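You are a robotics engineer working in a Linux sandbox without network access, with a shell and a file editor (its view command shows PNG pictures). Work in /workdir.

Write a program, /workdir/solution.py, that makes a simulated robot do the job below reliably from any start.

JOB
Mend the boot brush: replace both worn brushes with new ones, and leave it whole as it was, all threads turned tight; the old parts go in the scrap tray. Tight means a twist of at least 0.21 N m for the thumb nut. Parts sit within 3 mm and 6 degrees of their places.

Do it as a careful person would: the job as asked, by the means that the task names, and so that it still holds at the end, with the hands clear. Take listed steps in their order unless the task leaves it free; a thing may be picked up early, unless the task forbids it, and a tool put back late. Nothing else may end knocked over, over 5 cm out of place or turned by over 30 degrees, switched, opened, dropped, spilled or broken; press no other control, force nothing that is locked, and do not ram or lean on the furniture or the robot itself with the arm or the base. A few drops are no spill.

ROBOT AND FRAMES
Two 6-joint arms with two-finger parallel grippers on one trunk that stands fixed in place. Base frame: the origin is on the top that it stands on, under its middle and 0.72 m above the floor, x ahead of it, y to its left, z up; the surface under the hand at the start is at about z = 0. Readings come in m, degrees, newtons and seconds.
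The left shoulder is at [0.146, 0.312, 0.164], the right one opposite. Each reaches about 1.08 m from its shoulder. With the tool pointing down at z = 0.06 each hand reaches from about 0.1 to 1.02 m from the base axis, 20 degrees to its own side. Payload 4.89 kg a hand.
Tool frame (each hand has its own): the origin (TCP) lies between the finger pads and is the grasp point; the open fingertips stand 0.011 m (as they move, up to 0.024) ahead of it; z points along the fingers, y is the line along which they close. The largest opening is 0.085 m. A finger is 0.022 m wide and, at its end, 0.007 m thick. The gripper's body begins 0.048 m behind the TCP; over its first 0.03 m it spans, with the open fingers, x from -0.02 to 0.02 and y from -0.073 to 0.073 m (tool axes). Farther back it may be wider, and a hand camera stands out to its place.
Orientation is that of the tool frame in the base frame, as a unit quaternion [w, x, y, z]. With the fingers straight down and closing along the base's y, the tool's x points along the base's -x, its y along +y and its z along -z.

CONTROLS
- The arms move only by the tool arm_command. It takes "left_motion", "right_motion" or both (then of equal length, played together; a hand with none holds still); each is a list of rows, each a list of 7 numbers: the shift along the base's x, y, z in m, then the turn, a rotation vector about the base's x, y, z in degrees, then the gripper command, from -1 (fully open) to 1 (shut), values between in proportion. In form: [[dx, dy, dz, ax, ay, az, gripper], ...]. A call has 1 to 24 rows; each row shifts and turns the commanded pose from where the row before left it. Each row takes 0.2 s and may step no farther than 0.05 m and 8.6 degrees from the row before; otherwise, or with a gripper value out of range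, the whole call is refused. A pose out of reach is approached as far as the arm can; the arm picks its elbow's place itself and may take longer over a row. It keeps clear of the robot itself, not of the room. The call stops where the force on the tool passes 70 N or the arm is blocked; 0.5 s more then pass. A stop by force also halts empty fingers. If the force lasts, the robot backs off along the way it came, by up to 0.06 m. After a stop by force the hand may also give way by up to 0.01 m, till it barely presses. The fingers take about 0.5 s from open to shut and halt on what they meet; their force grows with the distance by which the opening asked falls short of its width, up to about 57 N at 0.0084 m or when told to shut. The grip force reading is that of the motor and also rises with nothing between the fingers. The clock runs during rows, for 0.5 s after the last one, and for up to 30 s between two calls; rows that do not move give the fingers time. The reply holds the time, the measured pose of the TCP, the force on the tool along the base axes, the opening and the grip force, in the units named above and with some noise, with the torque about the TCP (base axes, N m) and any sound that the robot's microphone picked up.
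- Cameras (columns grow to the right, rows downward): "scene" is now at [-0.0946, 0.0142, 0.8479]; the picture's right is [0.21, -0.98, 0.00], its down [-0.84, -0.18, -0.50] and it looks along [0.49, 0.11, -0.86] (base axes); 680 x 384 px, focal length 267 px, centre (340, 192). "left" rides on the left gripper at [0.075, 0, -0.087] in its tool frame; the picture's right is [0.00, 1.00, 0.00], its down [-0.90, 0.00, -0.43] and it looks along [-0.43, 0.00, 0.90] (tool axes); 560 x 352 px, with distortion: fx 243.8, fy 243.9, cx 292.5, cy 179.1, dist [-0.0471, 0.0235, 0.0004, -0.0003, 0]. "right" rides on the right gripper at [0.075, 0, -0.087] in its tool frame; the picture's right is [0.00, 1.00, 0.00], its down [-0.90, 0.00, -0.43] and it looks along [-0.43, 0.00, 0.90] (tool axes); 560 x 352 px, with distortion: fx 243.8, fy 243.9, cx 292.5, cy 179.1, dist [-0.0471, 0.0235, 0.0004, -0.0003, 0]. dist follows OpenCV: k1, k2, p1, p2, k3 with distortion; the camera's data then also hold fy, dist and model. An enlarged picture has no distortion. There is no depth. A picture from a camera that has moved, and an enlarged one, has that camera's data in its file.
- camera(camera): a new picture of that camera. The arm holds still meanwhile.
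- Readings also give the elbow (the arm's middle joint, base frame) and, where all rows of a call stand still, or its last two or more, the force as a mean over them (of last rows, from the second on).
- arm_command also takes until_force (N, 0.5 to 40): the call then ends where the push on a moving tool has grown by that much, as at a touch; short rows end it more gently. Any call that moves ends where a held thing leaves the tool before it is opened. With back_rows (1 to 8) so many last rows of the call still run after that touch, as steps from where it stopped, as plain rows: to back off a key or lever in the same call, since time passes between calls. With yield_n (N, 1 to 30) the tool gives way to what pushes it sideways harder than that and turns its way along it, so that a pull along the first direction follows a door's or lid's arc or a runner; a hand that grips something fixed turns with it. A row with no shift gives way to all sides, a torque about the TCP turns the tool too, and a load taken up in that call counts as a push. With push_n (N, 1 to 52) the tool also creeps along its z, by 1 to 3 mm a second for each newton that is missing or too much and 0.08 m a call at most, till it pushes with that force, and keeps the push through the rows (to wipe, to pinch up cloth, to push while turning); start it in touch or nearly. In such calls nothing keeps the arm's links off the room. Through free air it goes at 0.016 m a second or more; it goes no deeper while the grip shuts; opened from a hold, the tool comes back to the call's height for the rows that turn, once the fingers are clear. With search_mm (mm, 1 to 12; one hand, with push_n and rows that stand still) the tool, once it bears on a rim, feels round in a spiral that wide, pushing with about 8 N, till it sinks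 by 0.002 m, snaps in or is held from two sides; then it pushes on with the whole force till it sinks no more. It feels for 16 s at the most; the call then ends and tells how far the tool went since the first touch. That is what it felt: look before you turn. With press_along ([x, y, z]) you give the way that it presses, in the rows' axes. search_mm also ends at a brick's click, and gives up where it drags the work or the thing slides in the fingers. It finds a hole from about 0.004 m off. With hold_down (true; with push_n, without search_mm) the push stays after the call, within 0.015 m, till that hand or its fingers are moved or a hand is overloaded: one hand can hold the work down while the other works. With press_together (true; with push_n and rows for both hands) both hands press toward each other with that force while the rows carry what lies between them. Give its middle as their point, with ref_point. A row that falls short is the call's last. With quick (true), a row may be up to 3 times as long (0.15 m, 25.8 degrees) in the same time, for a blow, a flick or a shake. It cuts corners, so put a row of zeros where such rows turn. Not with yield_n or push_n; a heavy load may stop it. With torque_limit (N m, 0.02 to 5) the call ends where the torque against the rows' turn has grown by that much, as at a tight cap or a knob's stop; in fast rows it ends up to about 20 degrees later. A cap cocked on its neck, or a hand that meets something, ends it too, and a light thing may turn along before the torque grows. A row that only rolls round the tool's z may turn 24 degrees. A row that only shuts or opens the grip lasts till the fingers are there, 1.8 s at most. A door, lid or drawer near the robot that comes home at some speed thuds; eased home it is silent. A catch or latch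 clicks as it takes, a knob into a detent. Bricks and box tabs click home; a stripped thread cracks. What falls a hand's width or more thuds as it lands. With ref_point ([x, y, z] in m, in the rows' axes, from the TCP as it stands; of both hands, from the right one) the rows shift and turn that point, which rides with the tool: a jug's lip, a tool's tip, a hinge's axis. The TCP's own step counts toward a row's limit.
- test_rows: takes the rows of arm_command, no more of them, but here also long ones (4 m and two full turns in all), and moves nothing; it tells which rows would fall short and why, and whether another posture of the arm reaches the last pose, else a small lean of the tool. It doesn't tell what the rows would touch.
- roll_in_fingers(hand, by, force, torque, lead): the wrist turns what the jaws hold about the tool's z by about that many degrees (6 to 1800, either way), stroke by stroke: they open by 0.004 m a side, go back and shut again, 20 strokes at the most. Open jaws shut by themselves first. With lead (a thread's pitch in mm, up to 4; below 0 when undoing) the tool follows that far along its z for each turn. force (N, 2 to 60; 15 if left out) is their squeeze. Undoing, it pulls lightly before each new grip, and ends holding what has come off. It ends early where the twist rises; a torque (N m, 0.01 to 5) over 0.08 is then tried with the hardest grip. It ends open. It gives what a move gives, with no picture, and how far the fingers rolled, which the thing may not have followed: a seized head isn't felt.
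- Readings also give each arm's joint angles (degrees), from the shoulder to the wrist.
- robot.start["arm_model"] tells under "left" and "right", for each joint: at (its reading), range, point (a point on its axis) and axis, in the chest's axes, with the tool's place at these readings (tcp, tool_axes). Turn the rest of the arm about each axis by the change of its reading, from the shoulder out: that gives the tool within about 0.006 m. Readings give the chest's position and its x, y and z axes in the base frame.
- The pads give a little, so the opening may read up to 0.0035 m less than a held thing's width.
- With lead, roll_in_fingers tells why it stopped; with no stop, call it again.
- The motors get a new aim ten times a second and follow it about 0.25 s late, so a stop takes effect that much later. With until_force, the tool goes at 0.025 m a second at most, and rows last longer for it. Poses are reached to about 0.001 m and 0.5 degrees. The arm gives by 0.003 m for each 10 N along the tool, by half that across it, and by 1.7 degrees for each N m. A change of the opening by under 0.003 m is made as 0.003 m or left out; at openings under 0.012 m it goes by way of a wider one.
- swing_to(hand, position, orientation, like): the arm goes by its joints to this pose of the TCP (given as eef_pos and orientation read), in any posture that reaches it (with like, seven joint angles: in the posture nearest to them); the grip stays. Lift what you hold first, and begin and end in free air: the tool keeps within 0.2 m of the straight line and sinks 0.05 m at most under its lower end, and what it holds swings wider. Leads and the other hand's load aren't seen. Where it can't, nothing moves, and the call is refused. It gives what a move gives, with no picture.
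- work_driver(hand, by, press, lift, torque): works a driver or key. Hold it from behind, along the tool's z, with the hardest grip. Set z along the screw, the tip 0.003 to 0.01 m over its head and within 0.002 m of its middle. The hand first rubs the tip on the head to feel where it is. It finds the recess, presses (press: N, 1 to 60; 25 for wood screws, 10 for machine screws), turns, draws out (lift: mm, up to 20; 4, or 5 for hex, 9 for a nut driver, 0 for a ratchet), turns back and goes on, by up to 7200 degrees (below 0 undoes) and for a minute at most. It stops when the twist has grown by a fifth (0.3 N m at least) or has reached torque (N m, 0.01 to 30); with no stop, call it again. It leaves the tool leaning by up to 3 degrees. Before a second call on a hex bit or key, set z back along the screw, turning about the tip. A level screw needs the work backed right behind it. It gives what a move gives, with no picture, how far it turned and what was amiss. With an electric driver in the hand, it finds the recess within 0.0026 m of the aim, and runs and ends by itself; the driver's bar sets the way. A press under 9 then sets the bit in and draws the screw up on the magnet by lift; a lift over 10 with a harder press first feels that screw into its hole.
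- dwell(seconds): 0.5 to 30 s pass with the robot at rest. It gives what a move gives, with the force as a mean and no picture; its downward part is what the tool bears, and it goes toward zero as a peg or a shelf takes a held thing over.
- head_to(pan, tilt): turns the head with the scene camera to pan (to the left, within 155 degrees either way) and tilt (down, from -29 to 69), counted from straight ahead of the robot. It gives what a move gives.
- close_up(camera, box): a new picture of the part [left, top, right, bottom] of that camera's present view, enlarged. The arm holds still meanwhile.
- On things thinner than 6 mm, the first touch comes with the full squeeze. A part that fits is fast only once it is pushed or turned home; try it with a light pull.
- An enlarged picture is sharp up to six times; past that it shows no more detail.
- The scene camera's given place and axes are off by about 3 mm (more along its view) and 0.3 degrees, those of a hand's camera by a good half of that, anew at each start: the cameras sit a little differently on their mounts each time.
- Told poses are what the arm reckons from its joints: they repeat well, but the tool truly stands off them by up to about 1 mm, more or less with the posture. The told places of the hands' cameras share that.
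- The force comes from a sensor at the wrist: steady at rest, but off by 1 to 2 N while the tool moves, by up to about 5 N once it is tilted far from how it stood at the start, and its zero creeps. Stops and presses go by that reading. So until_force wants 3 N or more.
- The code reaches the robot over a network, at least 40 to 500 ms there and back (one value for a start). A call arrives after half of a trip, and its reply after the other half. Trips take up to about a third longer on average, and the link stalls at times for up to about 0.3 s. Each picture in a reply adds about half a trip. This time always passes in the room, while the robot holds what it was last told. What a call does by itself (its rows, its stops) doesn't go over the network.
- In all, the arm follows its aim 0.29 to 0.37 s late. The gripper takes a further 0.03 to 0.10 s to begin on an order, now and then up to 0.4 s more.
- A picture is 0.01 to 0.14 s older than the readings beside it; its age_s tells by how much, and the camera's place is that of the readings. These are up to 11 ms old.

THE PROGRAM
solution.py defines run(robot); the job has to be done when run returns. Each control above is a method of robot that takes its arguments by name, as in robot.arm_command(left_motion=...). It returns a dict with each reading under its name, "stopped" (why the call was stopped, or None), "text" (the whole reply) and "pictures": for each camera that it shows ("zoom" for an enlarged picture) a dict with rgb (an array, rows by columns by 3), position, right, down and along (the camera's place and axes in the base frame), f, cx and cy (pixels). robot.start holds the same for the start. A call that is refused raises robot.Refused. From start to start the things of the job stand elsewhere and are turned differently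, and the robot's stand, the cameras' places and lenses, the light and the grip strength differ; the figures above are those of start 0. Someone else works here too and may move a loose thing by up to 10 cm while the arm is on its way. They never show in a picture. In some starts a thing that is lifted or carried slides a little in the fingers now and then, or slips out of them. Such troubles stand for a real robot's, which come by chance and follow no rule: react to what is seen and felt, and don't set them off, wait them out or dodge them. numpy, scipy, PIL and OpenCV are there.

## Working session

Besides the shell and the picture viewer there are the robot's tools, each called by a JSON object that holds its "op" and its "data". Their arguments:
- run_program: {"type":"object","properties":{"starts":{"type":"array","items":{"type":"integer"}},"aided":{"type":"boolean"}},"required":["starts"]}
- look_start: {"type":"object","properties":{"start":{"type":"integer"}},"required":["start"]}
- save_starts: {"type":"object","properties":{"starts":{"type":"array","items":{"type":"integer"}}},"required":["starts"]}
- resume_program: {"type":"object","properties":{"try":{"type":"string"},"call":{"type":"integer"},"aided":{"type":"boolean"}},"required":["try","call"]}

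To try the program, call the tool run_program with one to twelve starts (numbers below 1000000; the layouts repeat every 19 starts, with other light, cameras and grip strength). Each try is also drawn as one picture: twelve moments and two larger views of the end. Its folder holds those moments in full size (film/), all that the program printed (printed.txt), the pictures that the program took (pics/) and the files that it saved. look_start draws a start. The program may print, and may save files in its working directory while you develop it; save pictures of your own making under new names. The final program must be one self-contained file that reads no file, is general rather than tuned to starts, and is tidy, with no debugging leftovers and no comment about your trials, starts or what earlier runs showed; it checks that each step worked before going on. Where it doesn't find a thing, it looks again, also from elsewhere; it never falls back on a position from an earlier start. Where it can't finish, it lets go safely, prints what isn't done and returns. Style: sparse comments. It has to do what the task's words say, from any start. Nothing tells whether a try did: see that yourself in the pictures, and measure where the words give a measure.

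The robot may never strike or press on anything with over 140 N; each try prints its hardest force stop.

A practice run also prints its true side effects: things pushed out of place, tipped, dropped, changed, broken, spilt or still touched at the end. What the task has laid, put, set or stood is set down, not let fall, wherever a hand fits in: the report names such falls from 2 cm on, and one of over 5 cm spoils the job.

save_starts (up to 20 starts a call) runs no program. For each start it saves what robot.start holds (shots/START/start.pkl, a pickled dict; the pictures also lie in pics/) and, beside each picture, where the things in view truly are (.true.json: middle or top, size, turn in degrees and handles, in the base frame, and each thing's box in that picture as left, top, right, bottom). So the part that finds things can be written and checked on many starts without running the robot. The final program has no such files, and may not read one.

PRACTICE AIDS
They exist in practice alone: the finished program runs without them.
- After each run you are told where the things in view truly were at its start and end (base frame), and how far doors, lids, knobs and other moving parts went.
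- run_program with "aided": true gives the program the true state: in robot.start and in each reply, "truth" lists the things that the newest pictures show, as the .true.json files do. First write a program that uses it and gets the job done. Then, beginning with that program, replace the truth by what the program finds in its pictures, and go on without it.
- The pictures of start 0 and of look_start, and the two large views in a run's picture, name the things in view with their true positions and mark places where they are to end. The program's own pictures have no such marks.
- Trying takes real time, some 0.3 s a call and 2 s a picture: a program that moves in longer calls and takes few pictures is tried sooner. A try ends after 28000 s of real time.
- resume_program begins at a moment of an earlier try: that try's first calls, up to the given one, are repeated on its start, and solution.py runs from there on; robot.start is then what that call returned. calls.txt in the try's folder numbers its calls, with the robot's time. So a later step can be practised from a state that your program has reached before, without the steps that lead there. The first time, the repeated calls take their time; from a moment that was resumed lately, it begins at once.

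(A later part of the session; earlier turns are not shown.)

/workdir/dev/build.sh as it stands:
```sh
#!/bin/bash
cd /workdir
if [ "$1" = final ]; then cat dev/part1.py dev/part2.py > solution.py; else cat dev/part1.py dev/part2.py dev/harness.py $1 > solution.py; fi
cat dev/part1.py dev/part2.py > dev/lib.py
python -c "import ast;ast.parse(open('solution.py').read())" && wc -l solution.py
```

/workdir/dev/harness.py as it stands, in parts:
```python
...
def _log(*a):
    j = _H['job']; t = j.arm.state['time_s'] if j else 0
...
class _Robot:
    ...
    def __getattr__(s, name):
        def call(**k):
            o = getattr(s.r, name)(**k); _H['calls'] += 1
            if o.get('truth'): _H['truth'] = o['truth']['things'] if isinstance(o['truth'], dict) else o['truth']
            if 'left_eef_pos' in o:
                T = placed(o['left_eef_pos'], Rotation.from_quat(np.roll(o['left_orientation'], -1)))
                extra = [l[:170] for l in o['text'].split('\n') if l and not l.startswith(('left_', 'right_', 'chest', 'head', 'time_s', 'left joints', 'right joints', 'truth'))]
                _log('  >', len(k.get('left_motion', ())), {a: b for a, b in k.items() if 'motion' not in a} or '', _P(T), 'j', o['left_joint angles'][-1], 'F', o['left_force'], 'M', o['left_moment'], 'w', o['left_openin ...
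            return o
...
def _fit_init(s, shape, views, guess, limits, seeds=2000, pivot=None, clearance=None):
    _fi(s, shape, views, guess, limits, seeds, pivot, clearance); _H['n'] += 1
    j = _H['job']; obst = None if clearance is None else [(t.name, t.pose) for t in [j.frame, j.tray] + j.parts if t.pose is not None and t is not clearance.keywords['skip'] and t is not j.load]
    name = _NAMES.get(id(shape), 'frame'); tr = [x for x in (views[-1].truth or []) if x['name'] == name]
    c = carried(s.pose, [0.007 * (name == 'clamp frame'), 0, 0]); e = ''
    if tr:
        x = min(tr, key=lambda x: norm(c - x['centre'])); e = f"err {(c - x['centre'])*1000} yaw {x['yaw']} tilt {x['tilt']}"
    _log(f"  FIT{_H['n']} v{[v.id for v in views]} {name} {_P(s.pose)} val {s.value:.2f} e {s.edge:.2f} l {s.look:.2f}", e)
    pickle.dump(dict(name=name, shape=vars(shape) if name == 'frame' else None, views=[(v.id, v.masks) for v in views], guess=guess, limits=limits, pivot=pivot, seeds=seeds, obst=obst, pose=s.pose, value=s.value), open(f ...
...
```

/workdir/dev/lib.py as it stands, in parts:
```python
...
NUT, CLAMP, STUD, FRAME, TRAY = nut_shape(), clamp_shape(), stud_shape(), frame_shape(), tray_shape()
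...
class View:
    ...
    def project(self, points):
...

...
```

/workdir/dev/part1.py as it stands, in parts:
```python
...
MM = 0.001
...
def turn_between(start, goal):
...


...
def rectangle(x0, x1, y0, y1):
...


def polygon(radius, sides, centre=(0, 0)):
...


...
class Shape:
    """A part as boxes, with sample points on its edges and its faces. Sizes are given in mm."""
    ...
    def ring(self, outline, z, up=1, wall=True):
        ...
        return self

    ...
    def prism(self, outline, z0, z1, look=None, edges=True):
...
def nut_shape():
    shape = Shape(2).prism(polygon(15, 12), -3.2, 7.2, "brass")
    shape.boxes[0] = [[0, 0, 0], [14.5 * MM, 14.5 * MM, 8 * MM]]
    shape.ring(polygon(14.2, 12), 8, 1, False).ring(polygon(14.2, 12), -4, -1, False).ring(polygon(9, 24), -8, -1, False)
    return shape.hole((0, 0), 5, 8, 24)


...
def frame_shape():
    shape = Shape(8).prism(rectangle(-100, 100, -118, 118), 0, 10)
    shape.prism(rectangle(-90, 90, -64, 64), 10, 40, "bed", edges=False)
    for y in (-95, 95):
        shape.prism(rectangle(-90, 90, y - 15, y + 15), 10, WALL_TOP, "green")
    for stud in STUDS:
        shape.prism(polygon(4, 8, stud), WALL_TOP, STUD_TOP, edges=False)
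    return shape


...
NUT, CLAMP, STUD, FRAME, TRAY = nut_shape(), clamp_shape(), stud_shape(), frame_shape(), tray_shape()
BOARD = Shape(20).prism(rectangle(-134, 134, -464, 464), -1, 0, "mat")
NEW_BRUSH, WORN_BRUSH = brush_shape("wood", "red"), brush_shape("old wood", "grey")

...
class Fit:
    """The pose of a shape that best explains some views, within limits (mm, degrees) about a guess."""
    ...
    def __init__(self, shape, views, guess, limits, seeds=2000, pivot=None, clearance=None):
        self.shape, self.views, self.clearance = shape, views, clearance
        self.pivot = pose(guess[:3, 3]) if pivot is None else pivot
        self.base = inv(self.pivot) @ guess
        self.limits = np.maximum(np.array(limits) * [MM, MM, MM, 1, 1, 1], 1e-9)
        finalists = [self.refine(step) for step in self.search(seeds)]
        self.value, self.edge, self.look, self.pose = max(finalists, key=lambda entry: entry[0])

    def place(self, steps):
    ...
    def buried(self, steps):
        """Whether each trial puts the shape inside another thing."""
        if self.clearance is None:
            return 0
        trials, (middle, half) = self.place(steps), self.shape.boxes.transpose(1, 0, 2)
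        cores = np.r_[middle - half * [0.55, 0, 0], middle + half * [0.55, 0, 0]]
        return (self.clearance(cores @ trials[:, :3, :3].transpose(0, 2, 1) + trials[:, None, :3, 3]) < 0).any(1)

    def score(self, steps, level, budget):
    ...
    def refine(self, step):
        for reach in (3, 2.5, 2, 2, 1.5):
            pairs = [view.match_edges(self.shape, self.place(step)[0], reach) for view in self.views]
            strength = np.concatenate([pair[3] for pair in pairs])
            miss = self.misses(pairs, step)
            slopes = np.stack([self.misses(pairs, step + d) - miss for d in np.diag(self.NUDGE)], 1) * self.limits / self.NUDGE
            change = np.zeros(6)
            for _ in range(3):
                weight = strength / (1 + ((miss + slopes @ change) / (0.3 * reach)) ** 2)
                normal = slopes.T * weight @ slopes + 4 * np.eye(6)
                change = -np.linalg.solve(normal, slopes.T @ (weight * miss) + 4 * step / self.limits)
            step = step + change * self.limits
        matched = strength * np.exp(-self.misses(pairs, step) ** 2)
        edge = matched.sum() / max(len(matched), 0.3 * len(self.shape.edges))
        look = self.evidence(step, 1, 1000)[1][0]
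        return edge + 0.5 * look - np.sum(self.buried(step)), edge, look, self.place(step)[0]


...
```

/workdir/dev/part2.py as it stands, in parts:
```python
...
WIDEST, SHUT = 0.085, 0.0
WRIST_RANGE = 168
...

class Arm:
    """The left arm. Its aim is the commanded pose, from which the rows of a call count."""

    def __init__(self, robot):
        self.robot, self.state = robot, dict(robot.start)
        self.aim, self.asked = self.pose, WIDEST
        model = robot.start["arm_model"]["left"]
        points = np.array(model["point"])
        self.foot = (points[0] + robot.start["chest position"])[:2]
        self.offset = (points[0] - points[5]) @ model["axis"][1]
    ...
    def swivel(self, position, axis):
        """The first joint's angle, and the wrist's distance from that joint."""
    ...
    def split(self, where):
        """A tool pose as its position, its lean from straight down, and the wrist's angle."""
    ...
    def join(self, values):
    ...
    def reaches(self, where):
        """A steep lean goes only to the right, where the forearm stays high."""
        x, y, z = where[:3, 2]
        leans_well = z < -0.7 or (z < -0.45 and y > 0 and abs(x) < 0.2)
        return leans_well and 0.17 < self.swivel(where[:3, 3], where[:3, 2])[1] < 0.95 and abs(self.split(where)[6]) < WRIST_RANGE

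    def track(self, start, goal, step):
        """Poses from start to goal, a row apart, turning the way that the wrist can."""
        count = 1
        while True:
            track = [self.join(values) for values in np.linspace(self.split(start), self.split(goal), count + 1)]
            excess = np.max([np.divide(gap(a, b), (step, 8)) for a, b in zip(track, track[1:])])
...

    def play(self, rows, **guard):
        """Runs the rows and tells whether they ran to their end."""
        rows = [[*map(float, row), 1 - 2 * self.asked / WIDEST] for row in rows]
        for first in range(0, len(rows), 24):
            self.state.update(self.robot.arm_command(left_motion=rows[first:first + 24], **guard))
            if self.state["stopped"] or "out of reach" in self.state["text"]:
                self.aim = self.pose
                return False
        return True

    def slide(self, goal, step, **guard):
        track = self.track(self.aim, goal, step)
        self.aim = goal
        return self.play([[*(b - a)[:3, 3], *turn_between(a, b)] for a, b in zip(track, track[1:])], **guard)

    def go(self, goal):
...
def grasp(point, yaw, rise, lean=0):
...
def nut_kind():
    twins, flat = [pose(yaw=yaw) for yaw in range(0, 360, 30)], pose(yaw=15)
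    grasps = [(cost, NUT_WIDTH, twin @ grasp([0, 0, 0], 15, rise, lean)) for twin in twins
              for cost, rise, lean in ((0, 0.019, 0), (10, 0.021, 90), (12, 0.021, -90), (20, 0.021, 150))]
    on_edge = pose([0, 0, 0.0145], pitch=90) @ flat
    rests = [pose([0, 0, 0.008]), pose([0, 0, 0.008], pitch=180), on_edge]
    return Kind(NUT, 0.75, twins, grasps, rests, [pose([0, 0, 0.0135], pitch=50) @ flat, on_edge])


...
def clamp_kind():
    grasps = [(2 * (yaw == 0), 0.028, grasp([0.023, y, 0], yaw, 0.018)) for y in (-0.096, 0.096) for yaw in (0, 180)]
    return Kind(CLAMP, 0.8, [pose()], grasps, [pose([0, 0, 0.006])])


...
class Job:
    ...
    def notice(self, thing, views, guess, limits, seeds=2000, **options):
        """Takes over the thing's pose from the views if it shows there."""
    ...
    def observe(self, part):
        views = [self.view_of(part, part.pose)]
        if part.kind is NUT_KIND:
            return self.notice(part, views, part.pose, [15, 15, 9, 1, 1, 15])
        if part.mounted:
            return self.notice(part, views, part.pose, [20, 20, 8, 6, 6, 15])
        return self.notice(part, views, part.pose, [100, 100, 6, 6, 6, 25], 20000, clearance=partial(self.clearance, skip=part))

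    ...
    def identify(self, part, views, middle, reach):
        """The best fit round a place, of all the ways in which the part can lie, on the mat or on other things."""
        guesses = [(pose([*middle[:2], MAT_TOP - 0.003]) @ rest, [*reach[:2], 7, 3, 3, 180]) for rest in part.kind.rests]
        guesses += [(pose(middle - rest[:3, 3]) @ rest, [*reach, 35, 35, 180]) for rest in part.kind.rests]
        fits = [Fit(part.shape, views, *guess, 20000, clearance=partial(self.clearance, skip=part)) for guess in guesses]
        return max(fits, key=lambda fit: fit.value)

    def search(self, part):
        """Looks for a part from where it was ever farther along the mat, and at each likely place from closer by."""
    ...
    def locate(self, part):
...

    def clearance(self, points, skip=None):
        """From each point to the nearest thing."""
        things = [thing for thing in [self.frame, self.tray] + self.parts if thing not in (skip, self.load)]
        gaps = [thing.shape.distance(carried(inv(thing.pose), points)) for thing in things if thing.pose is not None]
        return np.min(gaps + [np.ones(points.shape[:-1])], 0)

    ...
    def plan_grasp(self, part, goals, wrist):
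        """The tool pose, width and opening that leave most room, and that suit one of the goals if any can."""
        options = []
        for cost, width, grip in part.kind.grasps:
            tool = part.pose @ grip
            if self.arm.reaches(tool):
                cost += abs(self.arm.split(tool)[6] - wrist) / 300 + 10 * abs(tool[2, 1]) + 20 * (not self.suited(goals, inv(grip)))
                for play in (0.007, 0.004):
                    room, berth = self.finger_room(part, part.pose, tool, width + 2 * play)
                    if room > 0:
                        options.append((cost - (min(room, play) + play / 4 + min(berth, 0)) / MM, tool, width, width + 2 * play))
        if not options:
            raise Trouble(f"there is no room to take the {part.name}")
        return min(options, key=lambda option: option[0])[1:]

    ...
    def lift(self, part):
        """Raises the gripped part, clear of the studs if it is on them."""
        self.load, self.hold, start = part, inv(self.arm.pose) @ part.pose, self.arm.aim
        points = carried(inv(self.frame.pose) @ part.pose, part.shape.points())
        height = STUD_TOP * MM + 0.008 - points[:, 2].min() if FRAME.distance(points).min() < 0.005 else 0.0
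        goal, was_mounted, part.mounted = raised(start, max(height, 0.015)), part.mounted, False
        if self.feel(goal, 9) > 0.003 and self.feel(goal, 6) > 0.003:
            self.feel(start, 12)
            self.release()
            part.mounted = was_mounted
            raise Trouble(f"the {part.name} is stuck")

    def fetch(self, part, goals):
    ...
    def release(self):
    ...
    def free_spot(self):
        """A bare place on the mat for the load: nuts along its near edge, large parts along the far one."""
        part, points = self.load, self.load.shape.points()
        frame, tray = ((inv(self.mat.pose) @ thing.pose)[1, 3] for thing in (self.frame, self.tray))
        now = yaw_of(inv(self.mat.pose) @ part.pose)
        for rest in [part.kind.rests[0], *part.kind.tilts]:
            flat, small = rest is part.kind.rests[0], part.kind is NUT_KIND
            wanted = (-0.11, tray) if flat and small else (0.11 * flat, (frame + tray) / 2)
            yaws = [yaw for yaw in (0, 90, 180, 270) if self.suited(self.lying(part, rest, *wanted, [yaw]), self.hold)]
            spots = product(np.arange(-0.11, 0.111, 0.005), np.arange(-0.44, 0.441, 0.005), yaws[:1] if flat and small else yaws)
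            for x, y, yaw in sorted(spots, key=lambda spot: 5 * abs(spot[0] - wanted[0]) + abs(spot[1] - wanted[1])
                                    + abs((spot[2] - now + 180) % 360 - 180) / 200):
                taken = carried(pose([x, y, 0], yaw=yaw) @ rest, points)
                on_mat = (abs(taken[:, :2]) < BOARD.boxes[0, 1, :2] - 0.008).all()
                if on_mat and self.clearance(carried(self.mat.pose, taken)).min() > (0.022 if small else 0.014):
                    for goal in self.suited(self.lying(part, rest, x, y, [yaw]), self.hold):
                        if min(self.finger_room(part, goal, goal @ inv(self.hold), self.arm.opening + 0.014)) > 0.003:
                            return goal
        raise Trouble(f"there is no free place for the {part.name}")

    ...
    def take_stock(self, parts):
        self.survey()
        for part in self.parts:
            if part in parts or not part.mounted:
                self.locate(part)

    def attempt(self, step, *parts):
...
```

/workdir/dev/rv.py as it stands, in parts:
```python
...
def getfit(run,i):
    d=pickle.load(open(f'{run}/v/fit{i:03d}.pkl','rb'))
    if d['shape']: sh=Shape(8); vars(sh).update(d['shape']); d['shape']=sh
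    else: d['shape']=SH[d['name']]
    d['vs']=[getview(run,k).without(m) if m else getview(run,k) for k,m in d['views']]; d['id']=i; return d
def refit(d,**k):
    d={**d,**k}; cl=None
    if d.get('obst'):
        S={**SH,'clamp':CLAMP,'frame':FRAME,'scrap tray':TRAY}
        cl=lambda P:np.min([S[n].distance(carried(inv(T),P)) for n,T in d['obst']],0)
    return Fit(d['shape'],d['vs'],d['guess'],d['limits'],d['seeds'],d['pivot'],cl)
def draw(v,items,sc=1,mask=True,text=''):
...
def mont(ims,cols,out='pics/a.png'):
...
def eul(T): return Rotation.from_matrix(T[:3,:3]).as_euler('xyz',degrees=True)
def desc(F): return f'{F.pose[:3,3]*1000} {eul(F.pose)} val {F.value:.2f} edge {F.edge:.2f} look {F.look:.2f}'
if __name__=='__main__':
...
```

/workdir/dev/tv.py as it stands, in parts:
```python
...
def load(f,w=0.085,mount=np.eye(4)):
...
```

```bash
cd /workdir && awk '/c14[4-9]\]/{on=1} on&&/c154\]/{exit} on' runs/016_start26/log.txt | sed "s/ F \[/ F[/; s/, /,/g; s/  */ /g; s/|[ 0-9]*|/|/; s/\[ /[/g; s/ \]/]/g; s/'until_force': /uf/" | cut -c1-180 | tail -16;  awk '/c18[3-9]\]/{on=1} on&&/c207\]/{exit} on' runs/016_start26/log.txt | sed "s/ F \[/ F[/; s/, /,/g; s/  */ /g; s/|[ 0-9]*|/|/; s/\[ /[/g; s/ \]/]/g; s/'until_force': /uf/" | cut -c1-180 | tail -32; python dev/rv.py runs/016_start26 183 85 70
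```

```text
[305.7|c145] take_hold thumb nut#5 .
[305.7|c145] approach thumb nut#5 . 33.1
[305.7|c146] > 1 [424.7 -28.1 206.5][-0.1 14.7 -0.1]v j 32.9 F[0.4,-0.2,-0.3] M [0.01,0.1,0.03] w 0.0423 0.0 
[307.7|c146] travel [375.6 -29.2 94.2][0.7 -0.4 -89.9]v
[307.7|c147] > 12 [376.9 -29.4 206.7][0.6 -0.5 -89.8]v j -49.1 F[-0.5,-0.4,0.3] M [0.05,-0.07,0.02] w 0.0423 0.1 
[310.9|c148] > 3 [375.9 -29.1 93.9][0.6 -0.4 -89.7]v j -48.9 F[0.3,-0.3,-0.2] M [0.03,0.05,0.02] w 0.0423 0.1 
[312.4|c148] observe thumb nut#5
[312.4|c149] FIT53 v[34] thumb nut [376.9 -28.6 25.8][-89.6 -44.3 179.5]v val 0.81 e 0.55 l 0.51 err [-1.1 0.4 2.8] yaw 180.0 tilt 90
[312.4|c150] > 1 [377.1 -28.7 82.4][0.6 -0.4 -90.2]v j -49.5 F[0.1,-0.5,0.5] M [0.05,0.01,0.03] w 0.0423 0.0 
[314.2|c151] > 9 {uf8} [377.2 -28.4 47.4][0.6 -0.4 -90.2]v j -49.5 F[0.8,0.3,0.5] M [-0.06,0.14,0.02] w 0.0423 0.1 
[316.9|c152] > 1 [377.4 -28.4 48.3][0.6 -0.5 -90.2]v j -49.6 F[0.0,0.6,4.8] M [0.0,0.08,0.03] w 0.0276 45.3 
[318.7|c152] lift thumb nut#5
[318.7|c153] > 4 {uf9} [377.3 -28.1 55.6][0.6 -0.4 -90.2]v j -49.6 F[-0.2,-0.4,0.1] M [0.04,0.0,0.03] w 0.0 33.2 ["stopped in row 4 (left hand): the force on the tool changed by as
[320.3|c153] !! Trouble('the thumb nut slipped out of the fingers')
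[320.3|c153] let_go
[320.3|c153] release
[385.2|c190] > 9 {uf8} [407.6 -29.7 43.6][-2.8 -0.2 -90.6]v j -52.8 F[-0.3,0.3,0.0] M [-0.04,-0.02,0.03] w 0.0429 0.1 
[387.8|c191] > 1 [407.6 -29.8 44.8][-2.8 -0.2 -90.6]v j -52.8 F[-0.5,0.0,0.8] M [0.01,0.0,0.03] w 0.0297 45.5 
[389.7|c191] lift thumb nut#5
[389.7|c192] > 4 {uf9} [407.4 -29.6 59.][-2.8 -0.2 -90.6]v j -52.8 F[0.0,0.3,-0.8] M [-0.07,0.02,0.02] w 0.0297 46.0 
[391.3|c192] set_aside
[391.3|c192] free_spot
[391.3|c192] set_down [370.9 -29.4 22.5][-17.1 47.7 67.3]
[391.3|c192] bring [370.9 -29.4 22.5][-17.1 47.7 67.3] 0.03 0.0025
[391.3|c192] travel [371. -43. 89.][0.2 40.1 -90.]v
[391.3|c193] > 1 [406.9 -29.2 98.6][-2.8 -0.2 -90.6]v j -52.8 F[0.0,-0.1,-0.7] M [-0.01,0.03,0.01] w 0.0297 45.9 
[392.4|c194] > 6 [370.7 -42.9 99.1][0.3 40.3 -89.9]v j -30.5 F[1.1,-0.9,-0.5] M [0.07,0.15,0.1] w 0.0297 45.9 
[394.5|c195] > 1 [370.9 -43. 88.8][0.4 40.2 -89.9]v j -30.6 F[0.5,0.0,-0.1] M [-0.06,0.07,0.05] w 0.0297 45.6 
[395.5|c195] check_hold
[395.5|c196] FIT72 v[45] thumb nut [370.8 -29.4 72.3][-18.3 47. 65.5] val 1.09 e 0.74 l 0.71 err [-0.2 -0.4 -0.7] yaw -72.0 tilt 50
[395.5|c197] > 1 [371.1 -42.6 68.4][-1.1 39.9 -89.8]v j -30.8 F[0.4,-0.5,0.1] M [-0.02,0.06,0.05] w 0.0297 46.1 
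[397.2|c197] check_hold
[397.2|c198] FIT73 v[46] thumb nut [370.6 -29.3 52.1][-18. 47.5 66.3] val 1.15 e 0.79 l 0.71 err [-0.4 -0.3 0.1] yaw -70.0 tilt 50
[397.2|c199] > 12 {uf4} [371. -42.2 38.5][-1.1 39.9 -89.8]v j -30.8 F[0.5,-0.3,1.1] M [-0.02,0.1,0.06] w 0.0291 46.5 ["stopped in row 12 (left hand): the force on the tool changed 
[401.2|c199] release
[401.2|c200] > 1 [371.1 -42.2 38.5][-1.2 39.8 -89.7]v j -30.8 F[1.2,-0.3,0.2] M [0.0,0.13,0.11] w 0.0393 0.2 
[402.4|c201] > 2 [372.3 -71.5 72.8][-1.1 39.9 -89.8]v j -29.6 F[0.8,-0.6,0.4] M [0.01,0.1,0.09] w 0.0393 0.1 
[403.7|c201] observe thumb nut#5
[403.7|c202] FIT74 v[47] thumb nut [372.9 -36. 15.7][-17.9 47.4 56.7] val 0.70 e 0.23 l 0.93 err [0.9 2. -1.3] yaw -74.0 tilt 0
[403.7|c202] locate thumb nut#5
[403.7|c202] travel [419.4 -29. 188.8][0. 15. 0.]v
[403.7|c203] > 3 [372.3 -71.3 189.3][-1.1 39.7 -89.8]v j -29.6 F[1.3,-0.6,0.1] M [0.05,0.16,0.12] w 0.0393 0.0 
[405.8|c204] > 13 [419. -28.3 189.2][0.1 14.8 0.]v j 33.3 F[-0.2,-0.9,-0.3] M [0.09,-0.01,0.0] w 0.0393 0.0 
[409.3|c205] > 1 [418.9 -28.3 189.2][0.1 14.8 -0.1]v j 33.3 F[-0.2,-1.2,0.0] M [0.13,-0.01,-0.01] w 0.0852 0.0 
[410.7|c205] observe thumb nut#5
[410.7|c206] FIT75 v[48] thumb nut [372.1 -39.3 21.3][-17.8 47.3 68.5] val 0.72 e 0.27 l 0.88 err [0.1 -1.3 4.3] yaw -74.0 tilt 0
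[410.7|c206] search thumb nut#5
[410.7|c206] travel [390. -79.5 276.6][0. 15. 0.]v
```

View /workdir/pics/a.png

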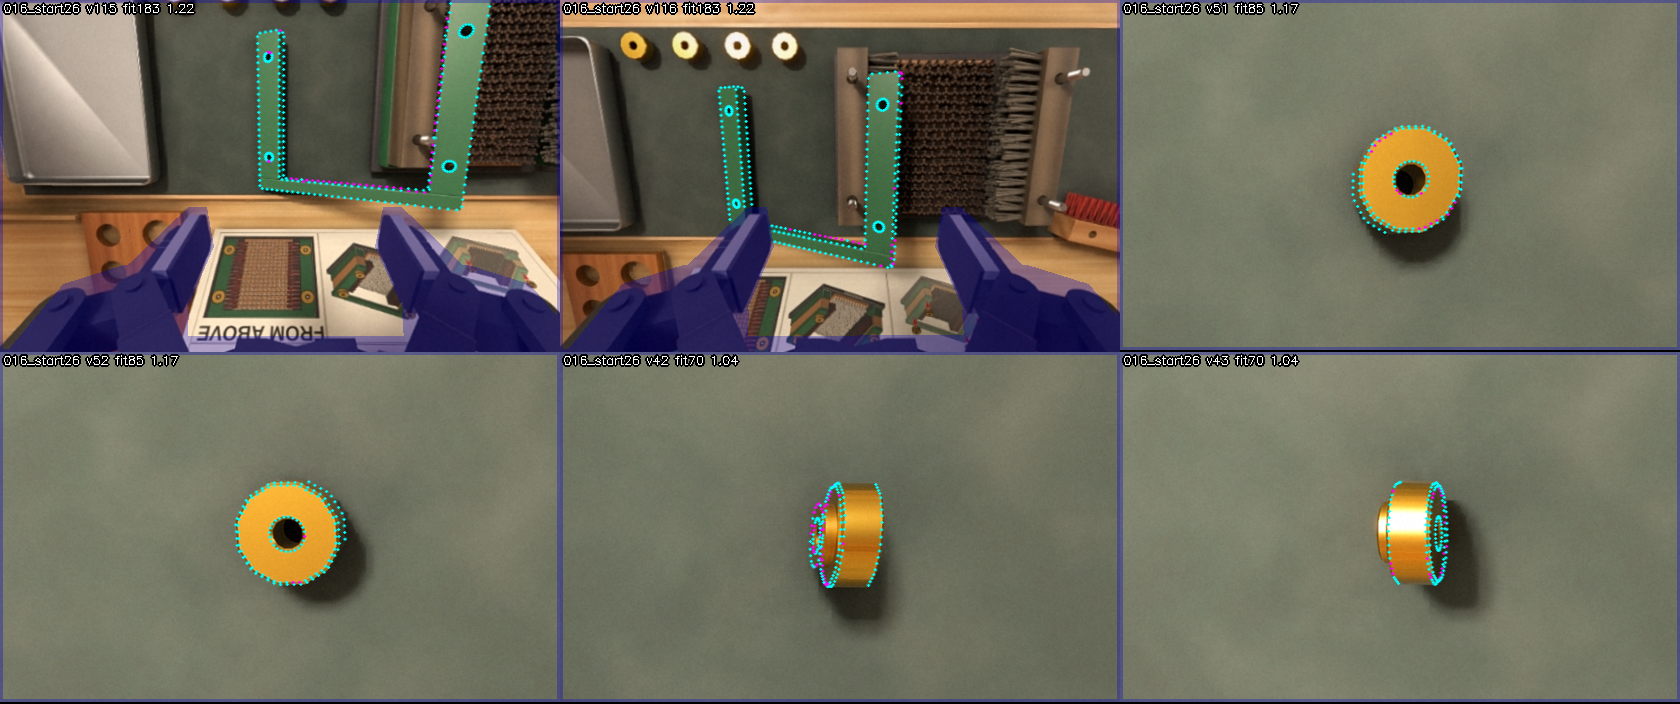

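```bash
cd /workdir && cp dev/part1.py dev/part1.v16 && cp dev/part2.py dev/part2.v16 && python - <<'P'
import re
p=open('dev/part1.py').read()
def rep(s,a,b):
    assert s.count(a)==1,(s.count(a),a); return s.replace(a,b)
p=rep(p,'''    shape.prism(rectangle(-90, 90, -64, 64), 10, 40, "bed", edges=False)''','''    shape.prism(rectangle(-90, 90, -64, 64), 10, 45, "bed", edges=False)''')
p=rep(p,'''BOARD = Shape(20).prism(rectangle(-134, 134, -464, 464), -1, 0, "mat")
''','''BOARD = Shape(20).prism(rectangle(-134, 134, -464, 464), -1, 0, "mat").prism(rectangle(-134, 134, -464, 464), -40, 0, edges=False)
''')
p=rep(p,'''        """Whether each trial puts the shape inside another thing."""
        if self.clearance is None:
            return 0
        trials, (middle, half) = self.place(steps), self.shape.boxes.transpose(1, 0, 2)
        cores = np.r_[middle - half * [0.55, 0, 0], middle + half * [0.55, 0, 0]]
        return (self.clearance(cores @ trials[:, :3, :3].transpose(0, 2, 1) + trials[:, None, :3, 3]) < 0).any(1)
''','''        """How deep each trial puts the shape into other things, from 0 to 1."""
        if self.clearance is None:
            return 0
        trials, (middle, half) = self.place(steps), self.shape.boxes.transpose(1, 0, 2)
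        probes = np.concatenate([middle + half * [x, 0, z] for x in (-0.55, 0.55) for z in (-1, 0, 1)])
        depth = -self.clearance(probes @ trials[:, :3, :3].transpose(0, 2, 1) + trials[:, None, :3, 3]).min(1)
        return np.clip((depth / MM - 1.5) / 5, 0, 1)
''')
p=rep(p,'''        self.value, self.edge, self.look, self.pose = max(''','''        self.value, self.edge, self.look, self.breadth, self.pose = max(''')
p=rep(p,'''        return edge + 0.5 * look - np.sum(self.buried(step)), edge, look, self.place(step)[0]
''','''        normals = np.concatenate([pair[2] for pair in pairs])
        breadth = np.linalg.eigvalsh(normals.T * matched @ normals)[0] / (matched.sum() + 1e-9)  # 0 for parallel lines
        return edge + 0.5 * look - np.sum(self.buried(step)), edge, look, breadth, self.place(step)[0]
''')
open('dev/part1.py','w').write(p)
r=open('dev/rv.py').read()
r=rep(r,'''    if d.get('obst'):
''','''    if d.get('obst'):
        if not any(n=='mat' for n,T in d['obst']): d['obst']=d['obst']+[('mat',getmat(d['run']))]
''')
r=rep(r,"d['id']=i; return d","d['id']=i; d['run']=run; return d")
r=rep(r,"def refit(","def getmat(run): return pickle.load(open(sorted(glob.glob(f'{run}/v/state*.pkl'))[-1],'rb'))['things'][0]['pose']\ndef refit(")
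r=rep(r,"look {F.look:.2f}'","look {F.look:.2f} br {F.breadth:.2f}'")
open('dev/rv.py','w').write(r)
P
dev/build.sh; cat > dev/t12.py <<'P'
from rv import *
for run,groups in (('016_start25',[19,25]),('016_start26',[19,25,31,37,59,65,149,155]),('016_start24',[19,25,84]),('016_start27',[85,91,141])):
    for g in groups:
        fs=[refit(getfit('runs/'+run,g+k)) for k in range(6)]
        b=max(fs,key=lambda f:f.value)
        print(run,g,desc(b),'|',' '.join(f'{f.value:.2f}/{f.breadth:.2f}' for f in fs),flush=True)
P
grep -A1 ' identify ' runs/016_start2[456]/log.txt runs/016_start27/log.txt | grep -o 'start2./log.txt.*FIT[0-9]*' | sed 's/\/log.*FIT/ /' | tr '\n' ' '
```

```text
1352 solution.py
start24 19 start24 25 start24 31 start24 37 start24 54 start24 60 start24 78 start24 84 start25 19 start25 25 start25 37 start25 43 start25 55 start25 61 start25 73 start25 79 start26 19 start26 25 start26 31 start26 37 start26 59 start26 65 start26 76 start26 82 start26 99 start26 105 start26 123 start26 129 start26 148 start26 154 start26 160 start26 166 start26 180 start26 182 start27 19 start27 25 start27 37 start27 43 start27 60 start27 66 start27 85 start27 91 start27 97 start27 103 start27 109 start27 115 start27 135 start27 141 
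```

```bash
cd /workdir && grep -n 'breadth' dev/part1.py | cut -c1-120 && cat > dev/t12.py <<'P'
from rv import *
for run,groups in (('016_start25',[19,25]),('016_start26',[19,25,31,37,59,65,148,154]),('016_start24',[19,25,78,84]),('016_start27',[85,91,135,141])):
    for g in groups:
        fs=[refit(getfit('runs/'+run,g+k)) for k in range(6)]
        b=max(fs,key=lambda f:f.value)
        print(run[-2:],g,desc(b),'|',' '.join(f'{f.value:.2f}/{f.breadth:.2f}' for f in fs),flush=True)
P
time python dev/t12.py
```

```text
365:        self.value, self.edge, self.look, self.breadth, self.pose = max(finalists, key=lambda entry: entry[0])
439:        breadth = np.linalg.eigvalsh(normals.T * matched @ normals)[0] / (matched.sum() + 1e-9)  # 0 for parallel li
440:        return edge + 0.5 * look - np.sum(self.buried(step)), edge, look, breadth, self.place(step)[0]
25 19 [ 527.6  -311.89   17.77] [-150.84  -56.23  145.6 ] val 1.06 edge 0.72 look 0.69 br 0.03 | 0.67/0.42 0.69/0.41 0.78/0.34 0.98/0.04 1.06/0.03 0.95/0.03
25 25 [ 522.61 -308.91   40.24] [40.6 71.3 42.2] val 0.98 edge 0.79 look 0.37 br 0.00 | 0.45/0.29 0.47/0.29 0.62/0.07 0.58/0.16 0.57/0.15 0.98/0.00
26 19 [254.16 -22.6   15.27] [173.25   1.44 -67.69] val 0.97 edge 0.67 look 0.75 br 0.46 | 0.68/0.43 0.65/0.44 0.78/0.32 0.93/0.14 0.97/0.46 0.93/0.06
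26 25 [254.15 -22.48  17.11] [179.45   0.42 -38.98] val 0.91 edge 0.67 look 0.47 br 0.45 | 0.75/0.44 0.91/0.45 0.67/0.19 0.79/0.45 0.89/0.45 0.62/0.40
26 31 [254.22 -23.18  16.18] [179.8   -0.32  48.21] val 0.91 edge 0.64 look 0.54 br 0.47 | 0.44/0.48 0.91/0.47 0.40/0.04 0.38/0.48 0.90/0.47 0.88/0.46
26 37 [254.18 -22.45  16.73] [179.87   0.06  51.35] val 0.98 edge 0.73 look 0.50 br 0.47 | 0.39/0.46 0.98/0.47 0.68/0.16 0.44/0.49 0.98/0.47 0.59/0.36
26 59 [406.71 -31.06  22.75] [  96.91   74.91 -175.88] val 0.97 edge 0.61 look 0.71 br 0.16 | 0.64/0.47 0.48/0.46 0.97/0.16 0.62/0.49 0.84/0.47 0.93/0.13
26 65 [406.89 -30.4   22.7 ] [ 90.2  43.  179.5] val 1.05 edge 0.67 look 0.76 br 0.15 | 0.50/0.47 0.49/0.47 1.04/0.15 0.63/0.26 0.69/0.33 1.05/0.15
26 148 [ 598.68 -158.97    9.96] [ 135.15   73.88 -136.23] val 0.82 edge 0.54 look 0.55 br 0.07 | 0.70/0.40 0.68/0.42 0.58/0.09 0.39/0.43 0.10/0.48 0.82/0.07
26 154 [ 559.37 -151.9    27.76] [97.85 75.   11.14] val 0.46 edge 0.26 look 0.40 br 0.13 | 0.44/0.46 0.42/0.42 0.46/0.13 0.41/0.41 0.43/0.31 0.44/0.17
24 19 [ 521.17 -310.45   31.32] [-164.8   -57.46  161.55] val 0.94 edge 0.68 look 0.52 br 0.13 | 0.67/0.42 0.63/0.42 0.66/0.11 0.90/0.05 0.94/0.13 0.79/0.06
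24 25 [ 519.48 -104.44   15.16] [127.27  70.74 -53.16] val 0.54 edge 0.37 look 0.35 br 0.00 | 0.31/0.31 0.31/0.32 0.45/0.13 0.37/0.15 0.33/0.39 0.54/0.00
24 78 [331.01 171.55  65.47] [ 21.35  18.69 148.7 ] val 0.97 edge 0.55 look 0.83 br 0.37 | 0.63/0.45 0.62/0.39 0.64/0.11 0.97/0.37 0.94/0.24 0.83/0.09
24 84 [329.81 174.04  62.03] [-179.96   -0.06  143.61] val 0.95 edge 0.60 look 0.70 br 0.46 | 0.11/0.49 0.12/0.43 0.19/0.16 0.89/0.48 0.95/0.46 0.91/0.38
27 85 [507.43 -88.51  23.16] [133.81  70.13 -48.26] val 0.69 edge 0.59 look 0.19 br 0.09 | 0.56/0.47 0.58/0.44 0.65/0.25 0.64/0.45 0.20/0.47 0.69/0.09
27 91 [ 516.16 -167.08   12.05] [51.33 73.07 52.71] val 0.89 edge 0.63 look 0.52 br 0.00 | 0.32/0.37 0.34/0.44 0.51/0.06 0.43/0.15 0.43/0.21 0.89/0.00
27 135 [309.54 212.23  60.74] [-10.29   5.05  39.05] val 0.99 edge 0.58 look 0.95 br 0.42 | 0.54/0.42 0.55/0.42 0.57/0.05 0.99/0.42 0.76/0.41 0.88/0.01
27 141 [309.74 213.6   61.84] [179.67  -0.05  70.62] val 1.12 edge 0.70 look 0.84 br 0.48 | 0.22/0.46 0.20/0.48 0.38/0.24 0.97/0.47 1.12/0.48 0.89/0.34
real	2m16.831s
user	3m35.899s
sys	0m1.789s
```

```bash
cd /workdir && cat > dev/t13.py <<'P'
from rv import *
ims=[]
for run,f in (('016_start26',38),('016_start26',70),('016_start27',145)):
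    d=getfit('runs/'+run,f)
    for v in d['vs']:
        c=v.project(d['pose'][:3,3])[0].astype(int)
        for items in ([],[(NUT,d['pose'])]):
            im=draw(v,items,sc=2,mask=False); ims.append(im[max(0,2*c[1]-140):2*c[1]+140,max(0,2*c[0]-140):2*c[0]+140])
mont(ims,4)
P
python dev/t13.py
```

```text
(no output)
```

View /workdir/pics/a.png

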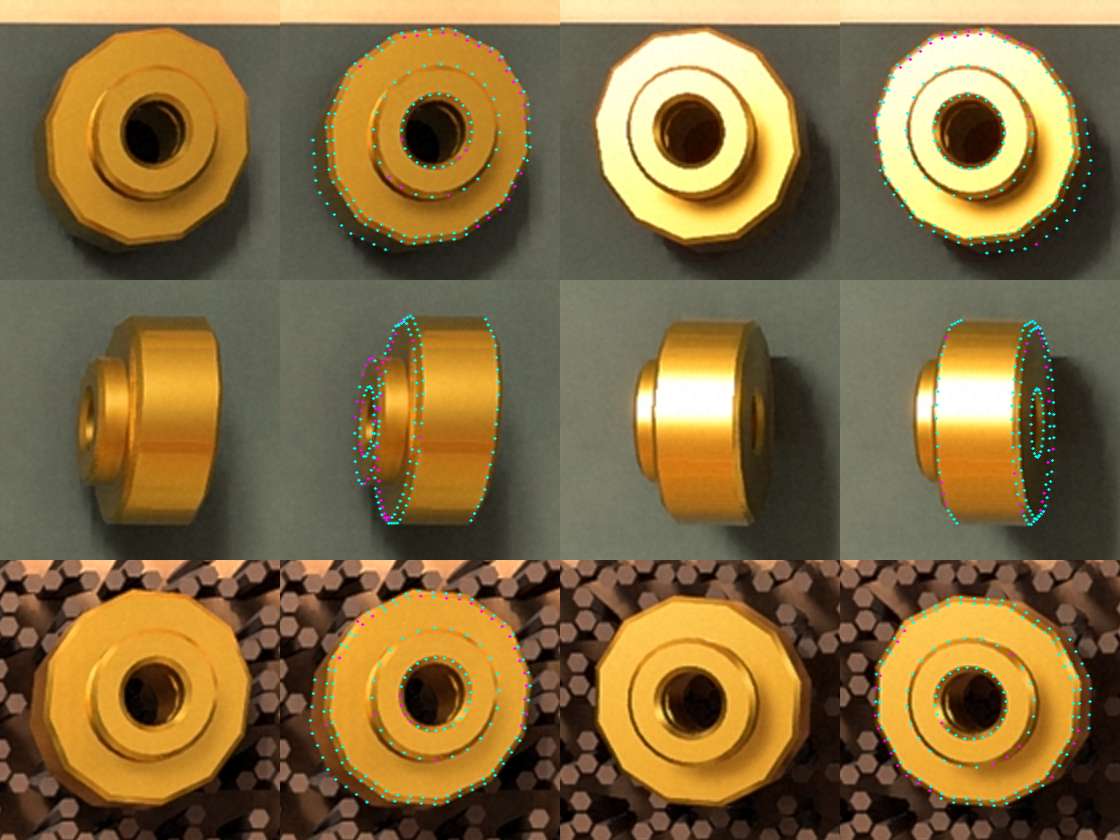

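```bash
cd /workdir && python - <<'P'
def rep(s,a,b):
    assert s.count(a)==1,(s.count(a),a); return s.replace(a,b)
p=open('dev/part1.py').read()
p=rep(p,'ring(polygon(9, 24), -8, -1, False)','ring(polygon(8.5, 24), -8, -1, False)')
open('dev/part1.py','w').write(p)
p=open('dev/part2.py').read()
p=rep(p,'''        leans_well = z < -0.7 or (z < -0.45 and y > 0 and abs(x) < 0.2)
        return leans_well and 0.17 < self.swivel(where[:3, 3], where[:3, 2])[1] < 0.95 and abs(self.split(where)[6]) < WRIST_RANGE
''','''        leans_well = z < -0.7 or (z < -0.45 and y > 0 and abs(x) < 0.2)
        in_range = 0.17 < self.swivel(where[:3, 3], where[:3, 2])[1] < 0.95 and abs(self.split(where)[6]) < WRIST_RANGE
        return leans_well and in_range and (z < -0.97 or self.tested(where))

    def tested(self, where):
        track = [self.join(values) for values in np.linspace(self.split(self.aim), self.split(where), 9)]
        return "fall short" not in self.robot.test_rows(left_motion=self.with_grip(rows_of(track)))["text"]
''')
p=rep(p,'''    def play(self, rows, **guard):
        """Runs the rows and tells whether they ran to their end."""
        rows = [[*map(float, row), 1 - 2 * self.asked / WIDEST] for row in rows]
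''','''    def with_grip(self, rows):
        return [[*map(float, row), 1 - 2 * self.asked / WIDEST] for row in rows]

    def play(self, rows, **guard):
        """Runs the rows and tells whether they ran to their end."""
        rows = self.with_grip(rows)
''')
p=rep(p,'''        return self.play([[*(b - a)[:3, 3], *turn_between(a, b)] for a, b in zip(track, track[1:])], **guard)
''','''        return self.play(rows_of(track), **guard)
''')
p=rep(p,'''class Arm:
''','''def rows_of(track):
    return [[*(b - a)[:3, 3], *turn_between(a, b)] for a, b in zip(track, track[1:])]


class Arm:
''')
p=rep(p,'''((0, 0.019, 0), (10, 0.021, 90), (12, 0.021, -90), (20, 0.021, 150))]''','''((0, 0.019, 0), (10, 0.0185, 90), (12, 0.0185, -90), (20, 0.021, 150), (45, 0.022, 180))]''')
p=rep(p,'''    grasps = [(2 * (yaw == 0), 0.028, grasp([0.023, y, 0], yaw, 0.018)) for y in (-0.096, 0.096) for yaw in (0, 180)]
''','''    grasps = [(cost + 2 * (yaw == 0), 0.028, grasp([x, y, 0], yaw, 0.018))
              for cost, x in ((0, 0.023), (15, -0.01), (15, 0.06), (20, -0.04), (25, -0.07)) for y in (-0.096, 0.096) for yaw in (0, 180)]
    grasps += [(20, 0.014, grasp([0.092, y, 0], yaw, 0.018)) for y in (0, -0.04, 0.04) for yaw in (-90, 90)]
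''')
p=rep(p,'''            return self.notice(part, views, part.pose, [15, 15, 9, 1, 1, 15])
''','''            return self.notice(part, views, part.pose, [15, 15, 9 if part.mounted else 1, 1, 1, 15])
''')
p=rep(p,'''[100, 100, 6, 6, 6, 25], 20000, clearance=partial(self.clearance, skip=part))''','''[100, 100, 6, 6, 6, 25], 20000, clearance=partial(self.clearance, skip=part))''')
p=rep(p,'''        fits = [Fit(part.shape, views, *guess, 20000, clearance=partial(self.clearance, skip=part)) for guess in guesses]
        return max(fits, key=lambda fit: fit.value)
''','''        clearance = partial(self.clearance, skip=part, also=[self.mat])
        fits = [Fit(part.shape, views, *guess, 20000, clearance=clearance) for guess in guesses]
        for fit in fits:
            fit.value -= 3 * max(0, 0.13 - fit.breadth)
        return max(fits, key=lambda fit: fit.value)
''')
p=rep(p,'''    def clearance(self, points, skip=None):
        """From each point to the nearest thing."""
        things = [thing for thing in [self.frame, self.tray] + self.parts if thing not in (skip, self.load)]
''','''    def clearance(self, points, skip=None, also=()):
        """From each point to the nearest thing."""
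        things = [thing for thing in [self.frame, self.tray, *self.parts, *also] if thing not in (skip, self.load)]
''')
p=rep(p,'''                    if room > 0:
                        options.append((cost - (min(room, play) + play / 4 + min(berth, 0)) / MM, tool, width, width + 2 * play))
''','''                    merit = (min(room, play) + play / 4 + min(berth, 0)) / MM - 80 * (room < 0)
                    if room > -0.003:
                        options.append((cost - merit, tool, width, width + 2 * play))
''')
p=rep(p,'''        self.release()
        if not self.observe(part):
            self.locate(part)
''','''        self.release()
        if abs(goal[2, 2]) < 0.95 or not self.observe(part):
            self.search(part)
''')
p=rep(p,'''        for rest in [part.kind.rests[0], *part.kind.tilts]:
''','''        for rest in [part.kind.rests[0], *part.kind.tilts, *part.kind.rests[1:]]:
''')
p=rep(p,'''            if part in parts or not part.mounted:
                self.locate(part)
''','''            if part in parts and not part.mounted:
                self.search(part)
            elif part in parts or not part.mounted:
                self.locate(part)
''')
open('dev/part2.py','w').write(p)
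h=open('dev/harness.py').read()
h=rep(h,"for t in [j.frame, j.tray] + j.parts if","for t in [j.frame, j.tray] + j.parts + list(clearance.keywords.get('also', ())) if")
h=rep(h,"l {s.look:.2f}\", e)","l {s.look:.2f} b {s.breadth:.2f}\", e)")
h=rep(h,"            if 'left_eef_pos' in o:","            if name == 'test_rows': _log('  test', o['text'][:150].replace('\\n', ' '))\n            elif 'left_eef_pos' in o:")
open('dev/harness.py','w').write(h)
P
grep -n 'test_rows' dev/mock.py; sed -n 1,200p dev/mock.py | cut -c1-200; sed -n 18,24p runs/013_start0/printed.txt | cut -c1-250
```

```text
import sys,pickle,os,json,time; sys.path.insert(0,'/workdir'); sys.dont_write_bytecode=True
os.makedirs('/tmp/mock',exist_ok=True); os.chdir('/tmp/mock'); open('log.txt','w')
import solution as S
from solution import *
st=int(sys.argv[1])
start=pickle.load(open(f'/workdir/shots/{st}/start.pkl','rb'))
tj=json.load(open(f'/workdir/shots/{st}/pics/000_scene.true.json'))['things']
news=[pose(x['centre'],yaw=x['yaw']+90+180*(st%2)) for x in tj if x['name']=='new brush']
while len(news)<2: news.append(pose([.37,.55,.026],yaw=170))
class Refused(Exception): pass
class R:
    Refused=Refused
    def __init__(s):
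        s.start=start; s.T=placed(start['left_eef_pos'],Rotation.from_quat(np.roll(start['left_orientation'],-1))); s.w=.085; s.t=0; s.j=start['left_joint angles'][-1]; s.turns=0
    def out(s,stopped=None):
        return {'time_s':s.t,'left_eef_pos':s.T[:3,3].round(4).tolist(),'left_orientation':np.roll(Rotation.from_matrix(s.T[:3,:3]).as_quat(),1).round(3).tolist(),'left_opening':round(s.w,4),'left_gri
    def dwell(s,seconds): return s.out()
    def arm_command(s,left_motion=None,right_motion=None,**k):
        job=S._H['job']
        for r in left_motion or right_motion:
            assert norm(r[:3])<=.05 and (norm(r[3:6])<=8.6 or (norm(r[3:6])<24 and norm(r[:3])==0)) and -1<=r[6]<=1,r
        assert len(left_motion or right_motion)<=24
        s.t+=1
        for r in left_motion or []:
            s.t+=.2
            s.T=placed(s.T[:3,3]+r[:3],Rotation.from_rotvec(r[3:6],degrees=True)*Rotation.from_matrix(s.T[:3,:3]))
            j=job.arm.split(s.T)[6]; assert abs(j-s.j)<60 and abs(j)<174,(j,s.j); s.j=j
            w=s.ask=(1-r[6])/2*.085
            near=[p for p in job.parts if p.pose is not None and p.shape.distance(carried(inv(p.pose)@s.T,[0,0,.018]))<.004]
            if job.load: near=[job.load]
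            s.w=max([w]+[p.kind.grasps[0][1] for p in near[:1]])
            if k.get('torque_limit')==TIGHT and norm(r[3:6])>0: return s.out('torque')
            if k.get('torque_limit')==.1:
                s.turns+=norm(r[3:6])
                if s.turns>6*360: s.turns=0; return s.out('torque')
        if 'until_force' in k and job.load and left_motion[0][2]<-.00125:
            s.T[2,3]+=.003; return s.out('touch')
        return s.out()
class V: id=0; truth=None; masks=[]
V.without=lambda s,h:s
Job.view=lambda s,*a,**k:V()
class F:
    n=0
    def __init__(s,shape,views,guess,limits,seeds=0,pivot=None,clearance=None):
        s.pose=guess.copy(); s.value=s.edge=1
        if shape is NUT and abs(guess[2,3]-.115)<2e-4: s.pose[2,3]=.111
        if limits[1]>115:
            if shape is BOARD: s.pose=pose([.37,.095,.009])
            elif shape is TRAY: s.pose=pose([.37,-.27,.009])
            elif shape is NEW_BRUSH: s.pose=news[F.n%2]; F.n+=1
            else: s.pose=pose([.37,.21,.009])
S.Fit=F; S.camera_mount=lambda *a:pose(); S.camera_drift=lambda *a:np.zeros(3)
t=time.time(); r=R(); run(r); print(st,'sim',r.t,'cpu',time.time()-t,'calls',S._H['calls'])
   0.17 ..XX ...X .... 
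   0.3 ...X .... .... 
   0.45 .... .... .... 
left hand would fall short: row 1 (row 1: joint 3 at its end (1 is at the shoulder); short by 0.146 m and 0.0 degrees; no clear posture reaches the last pose from here)
```

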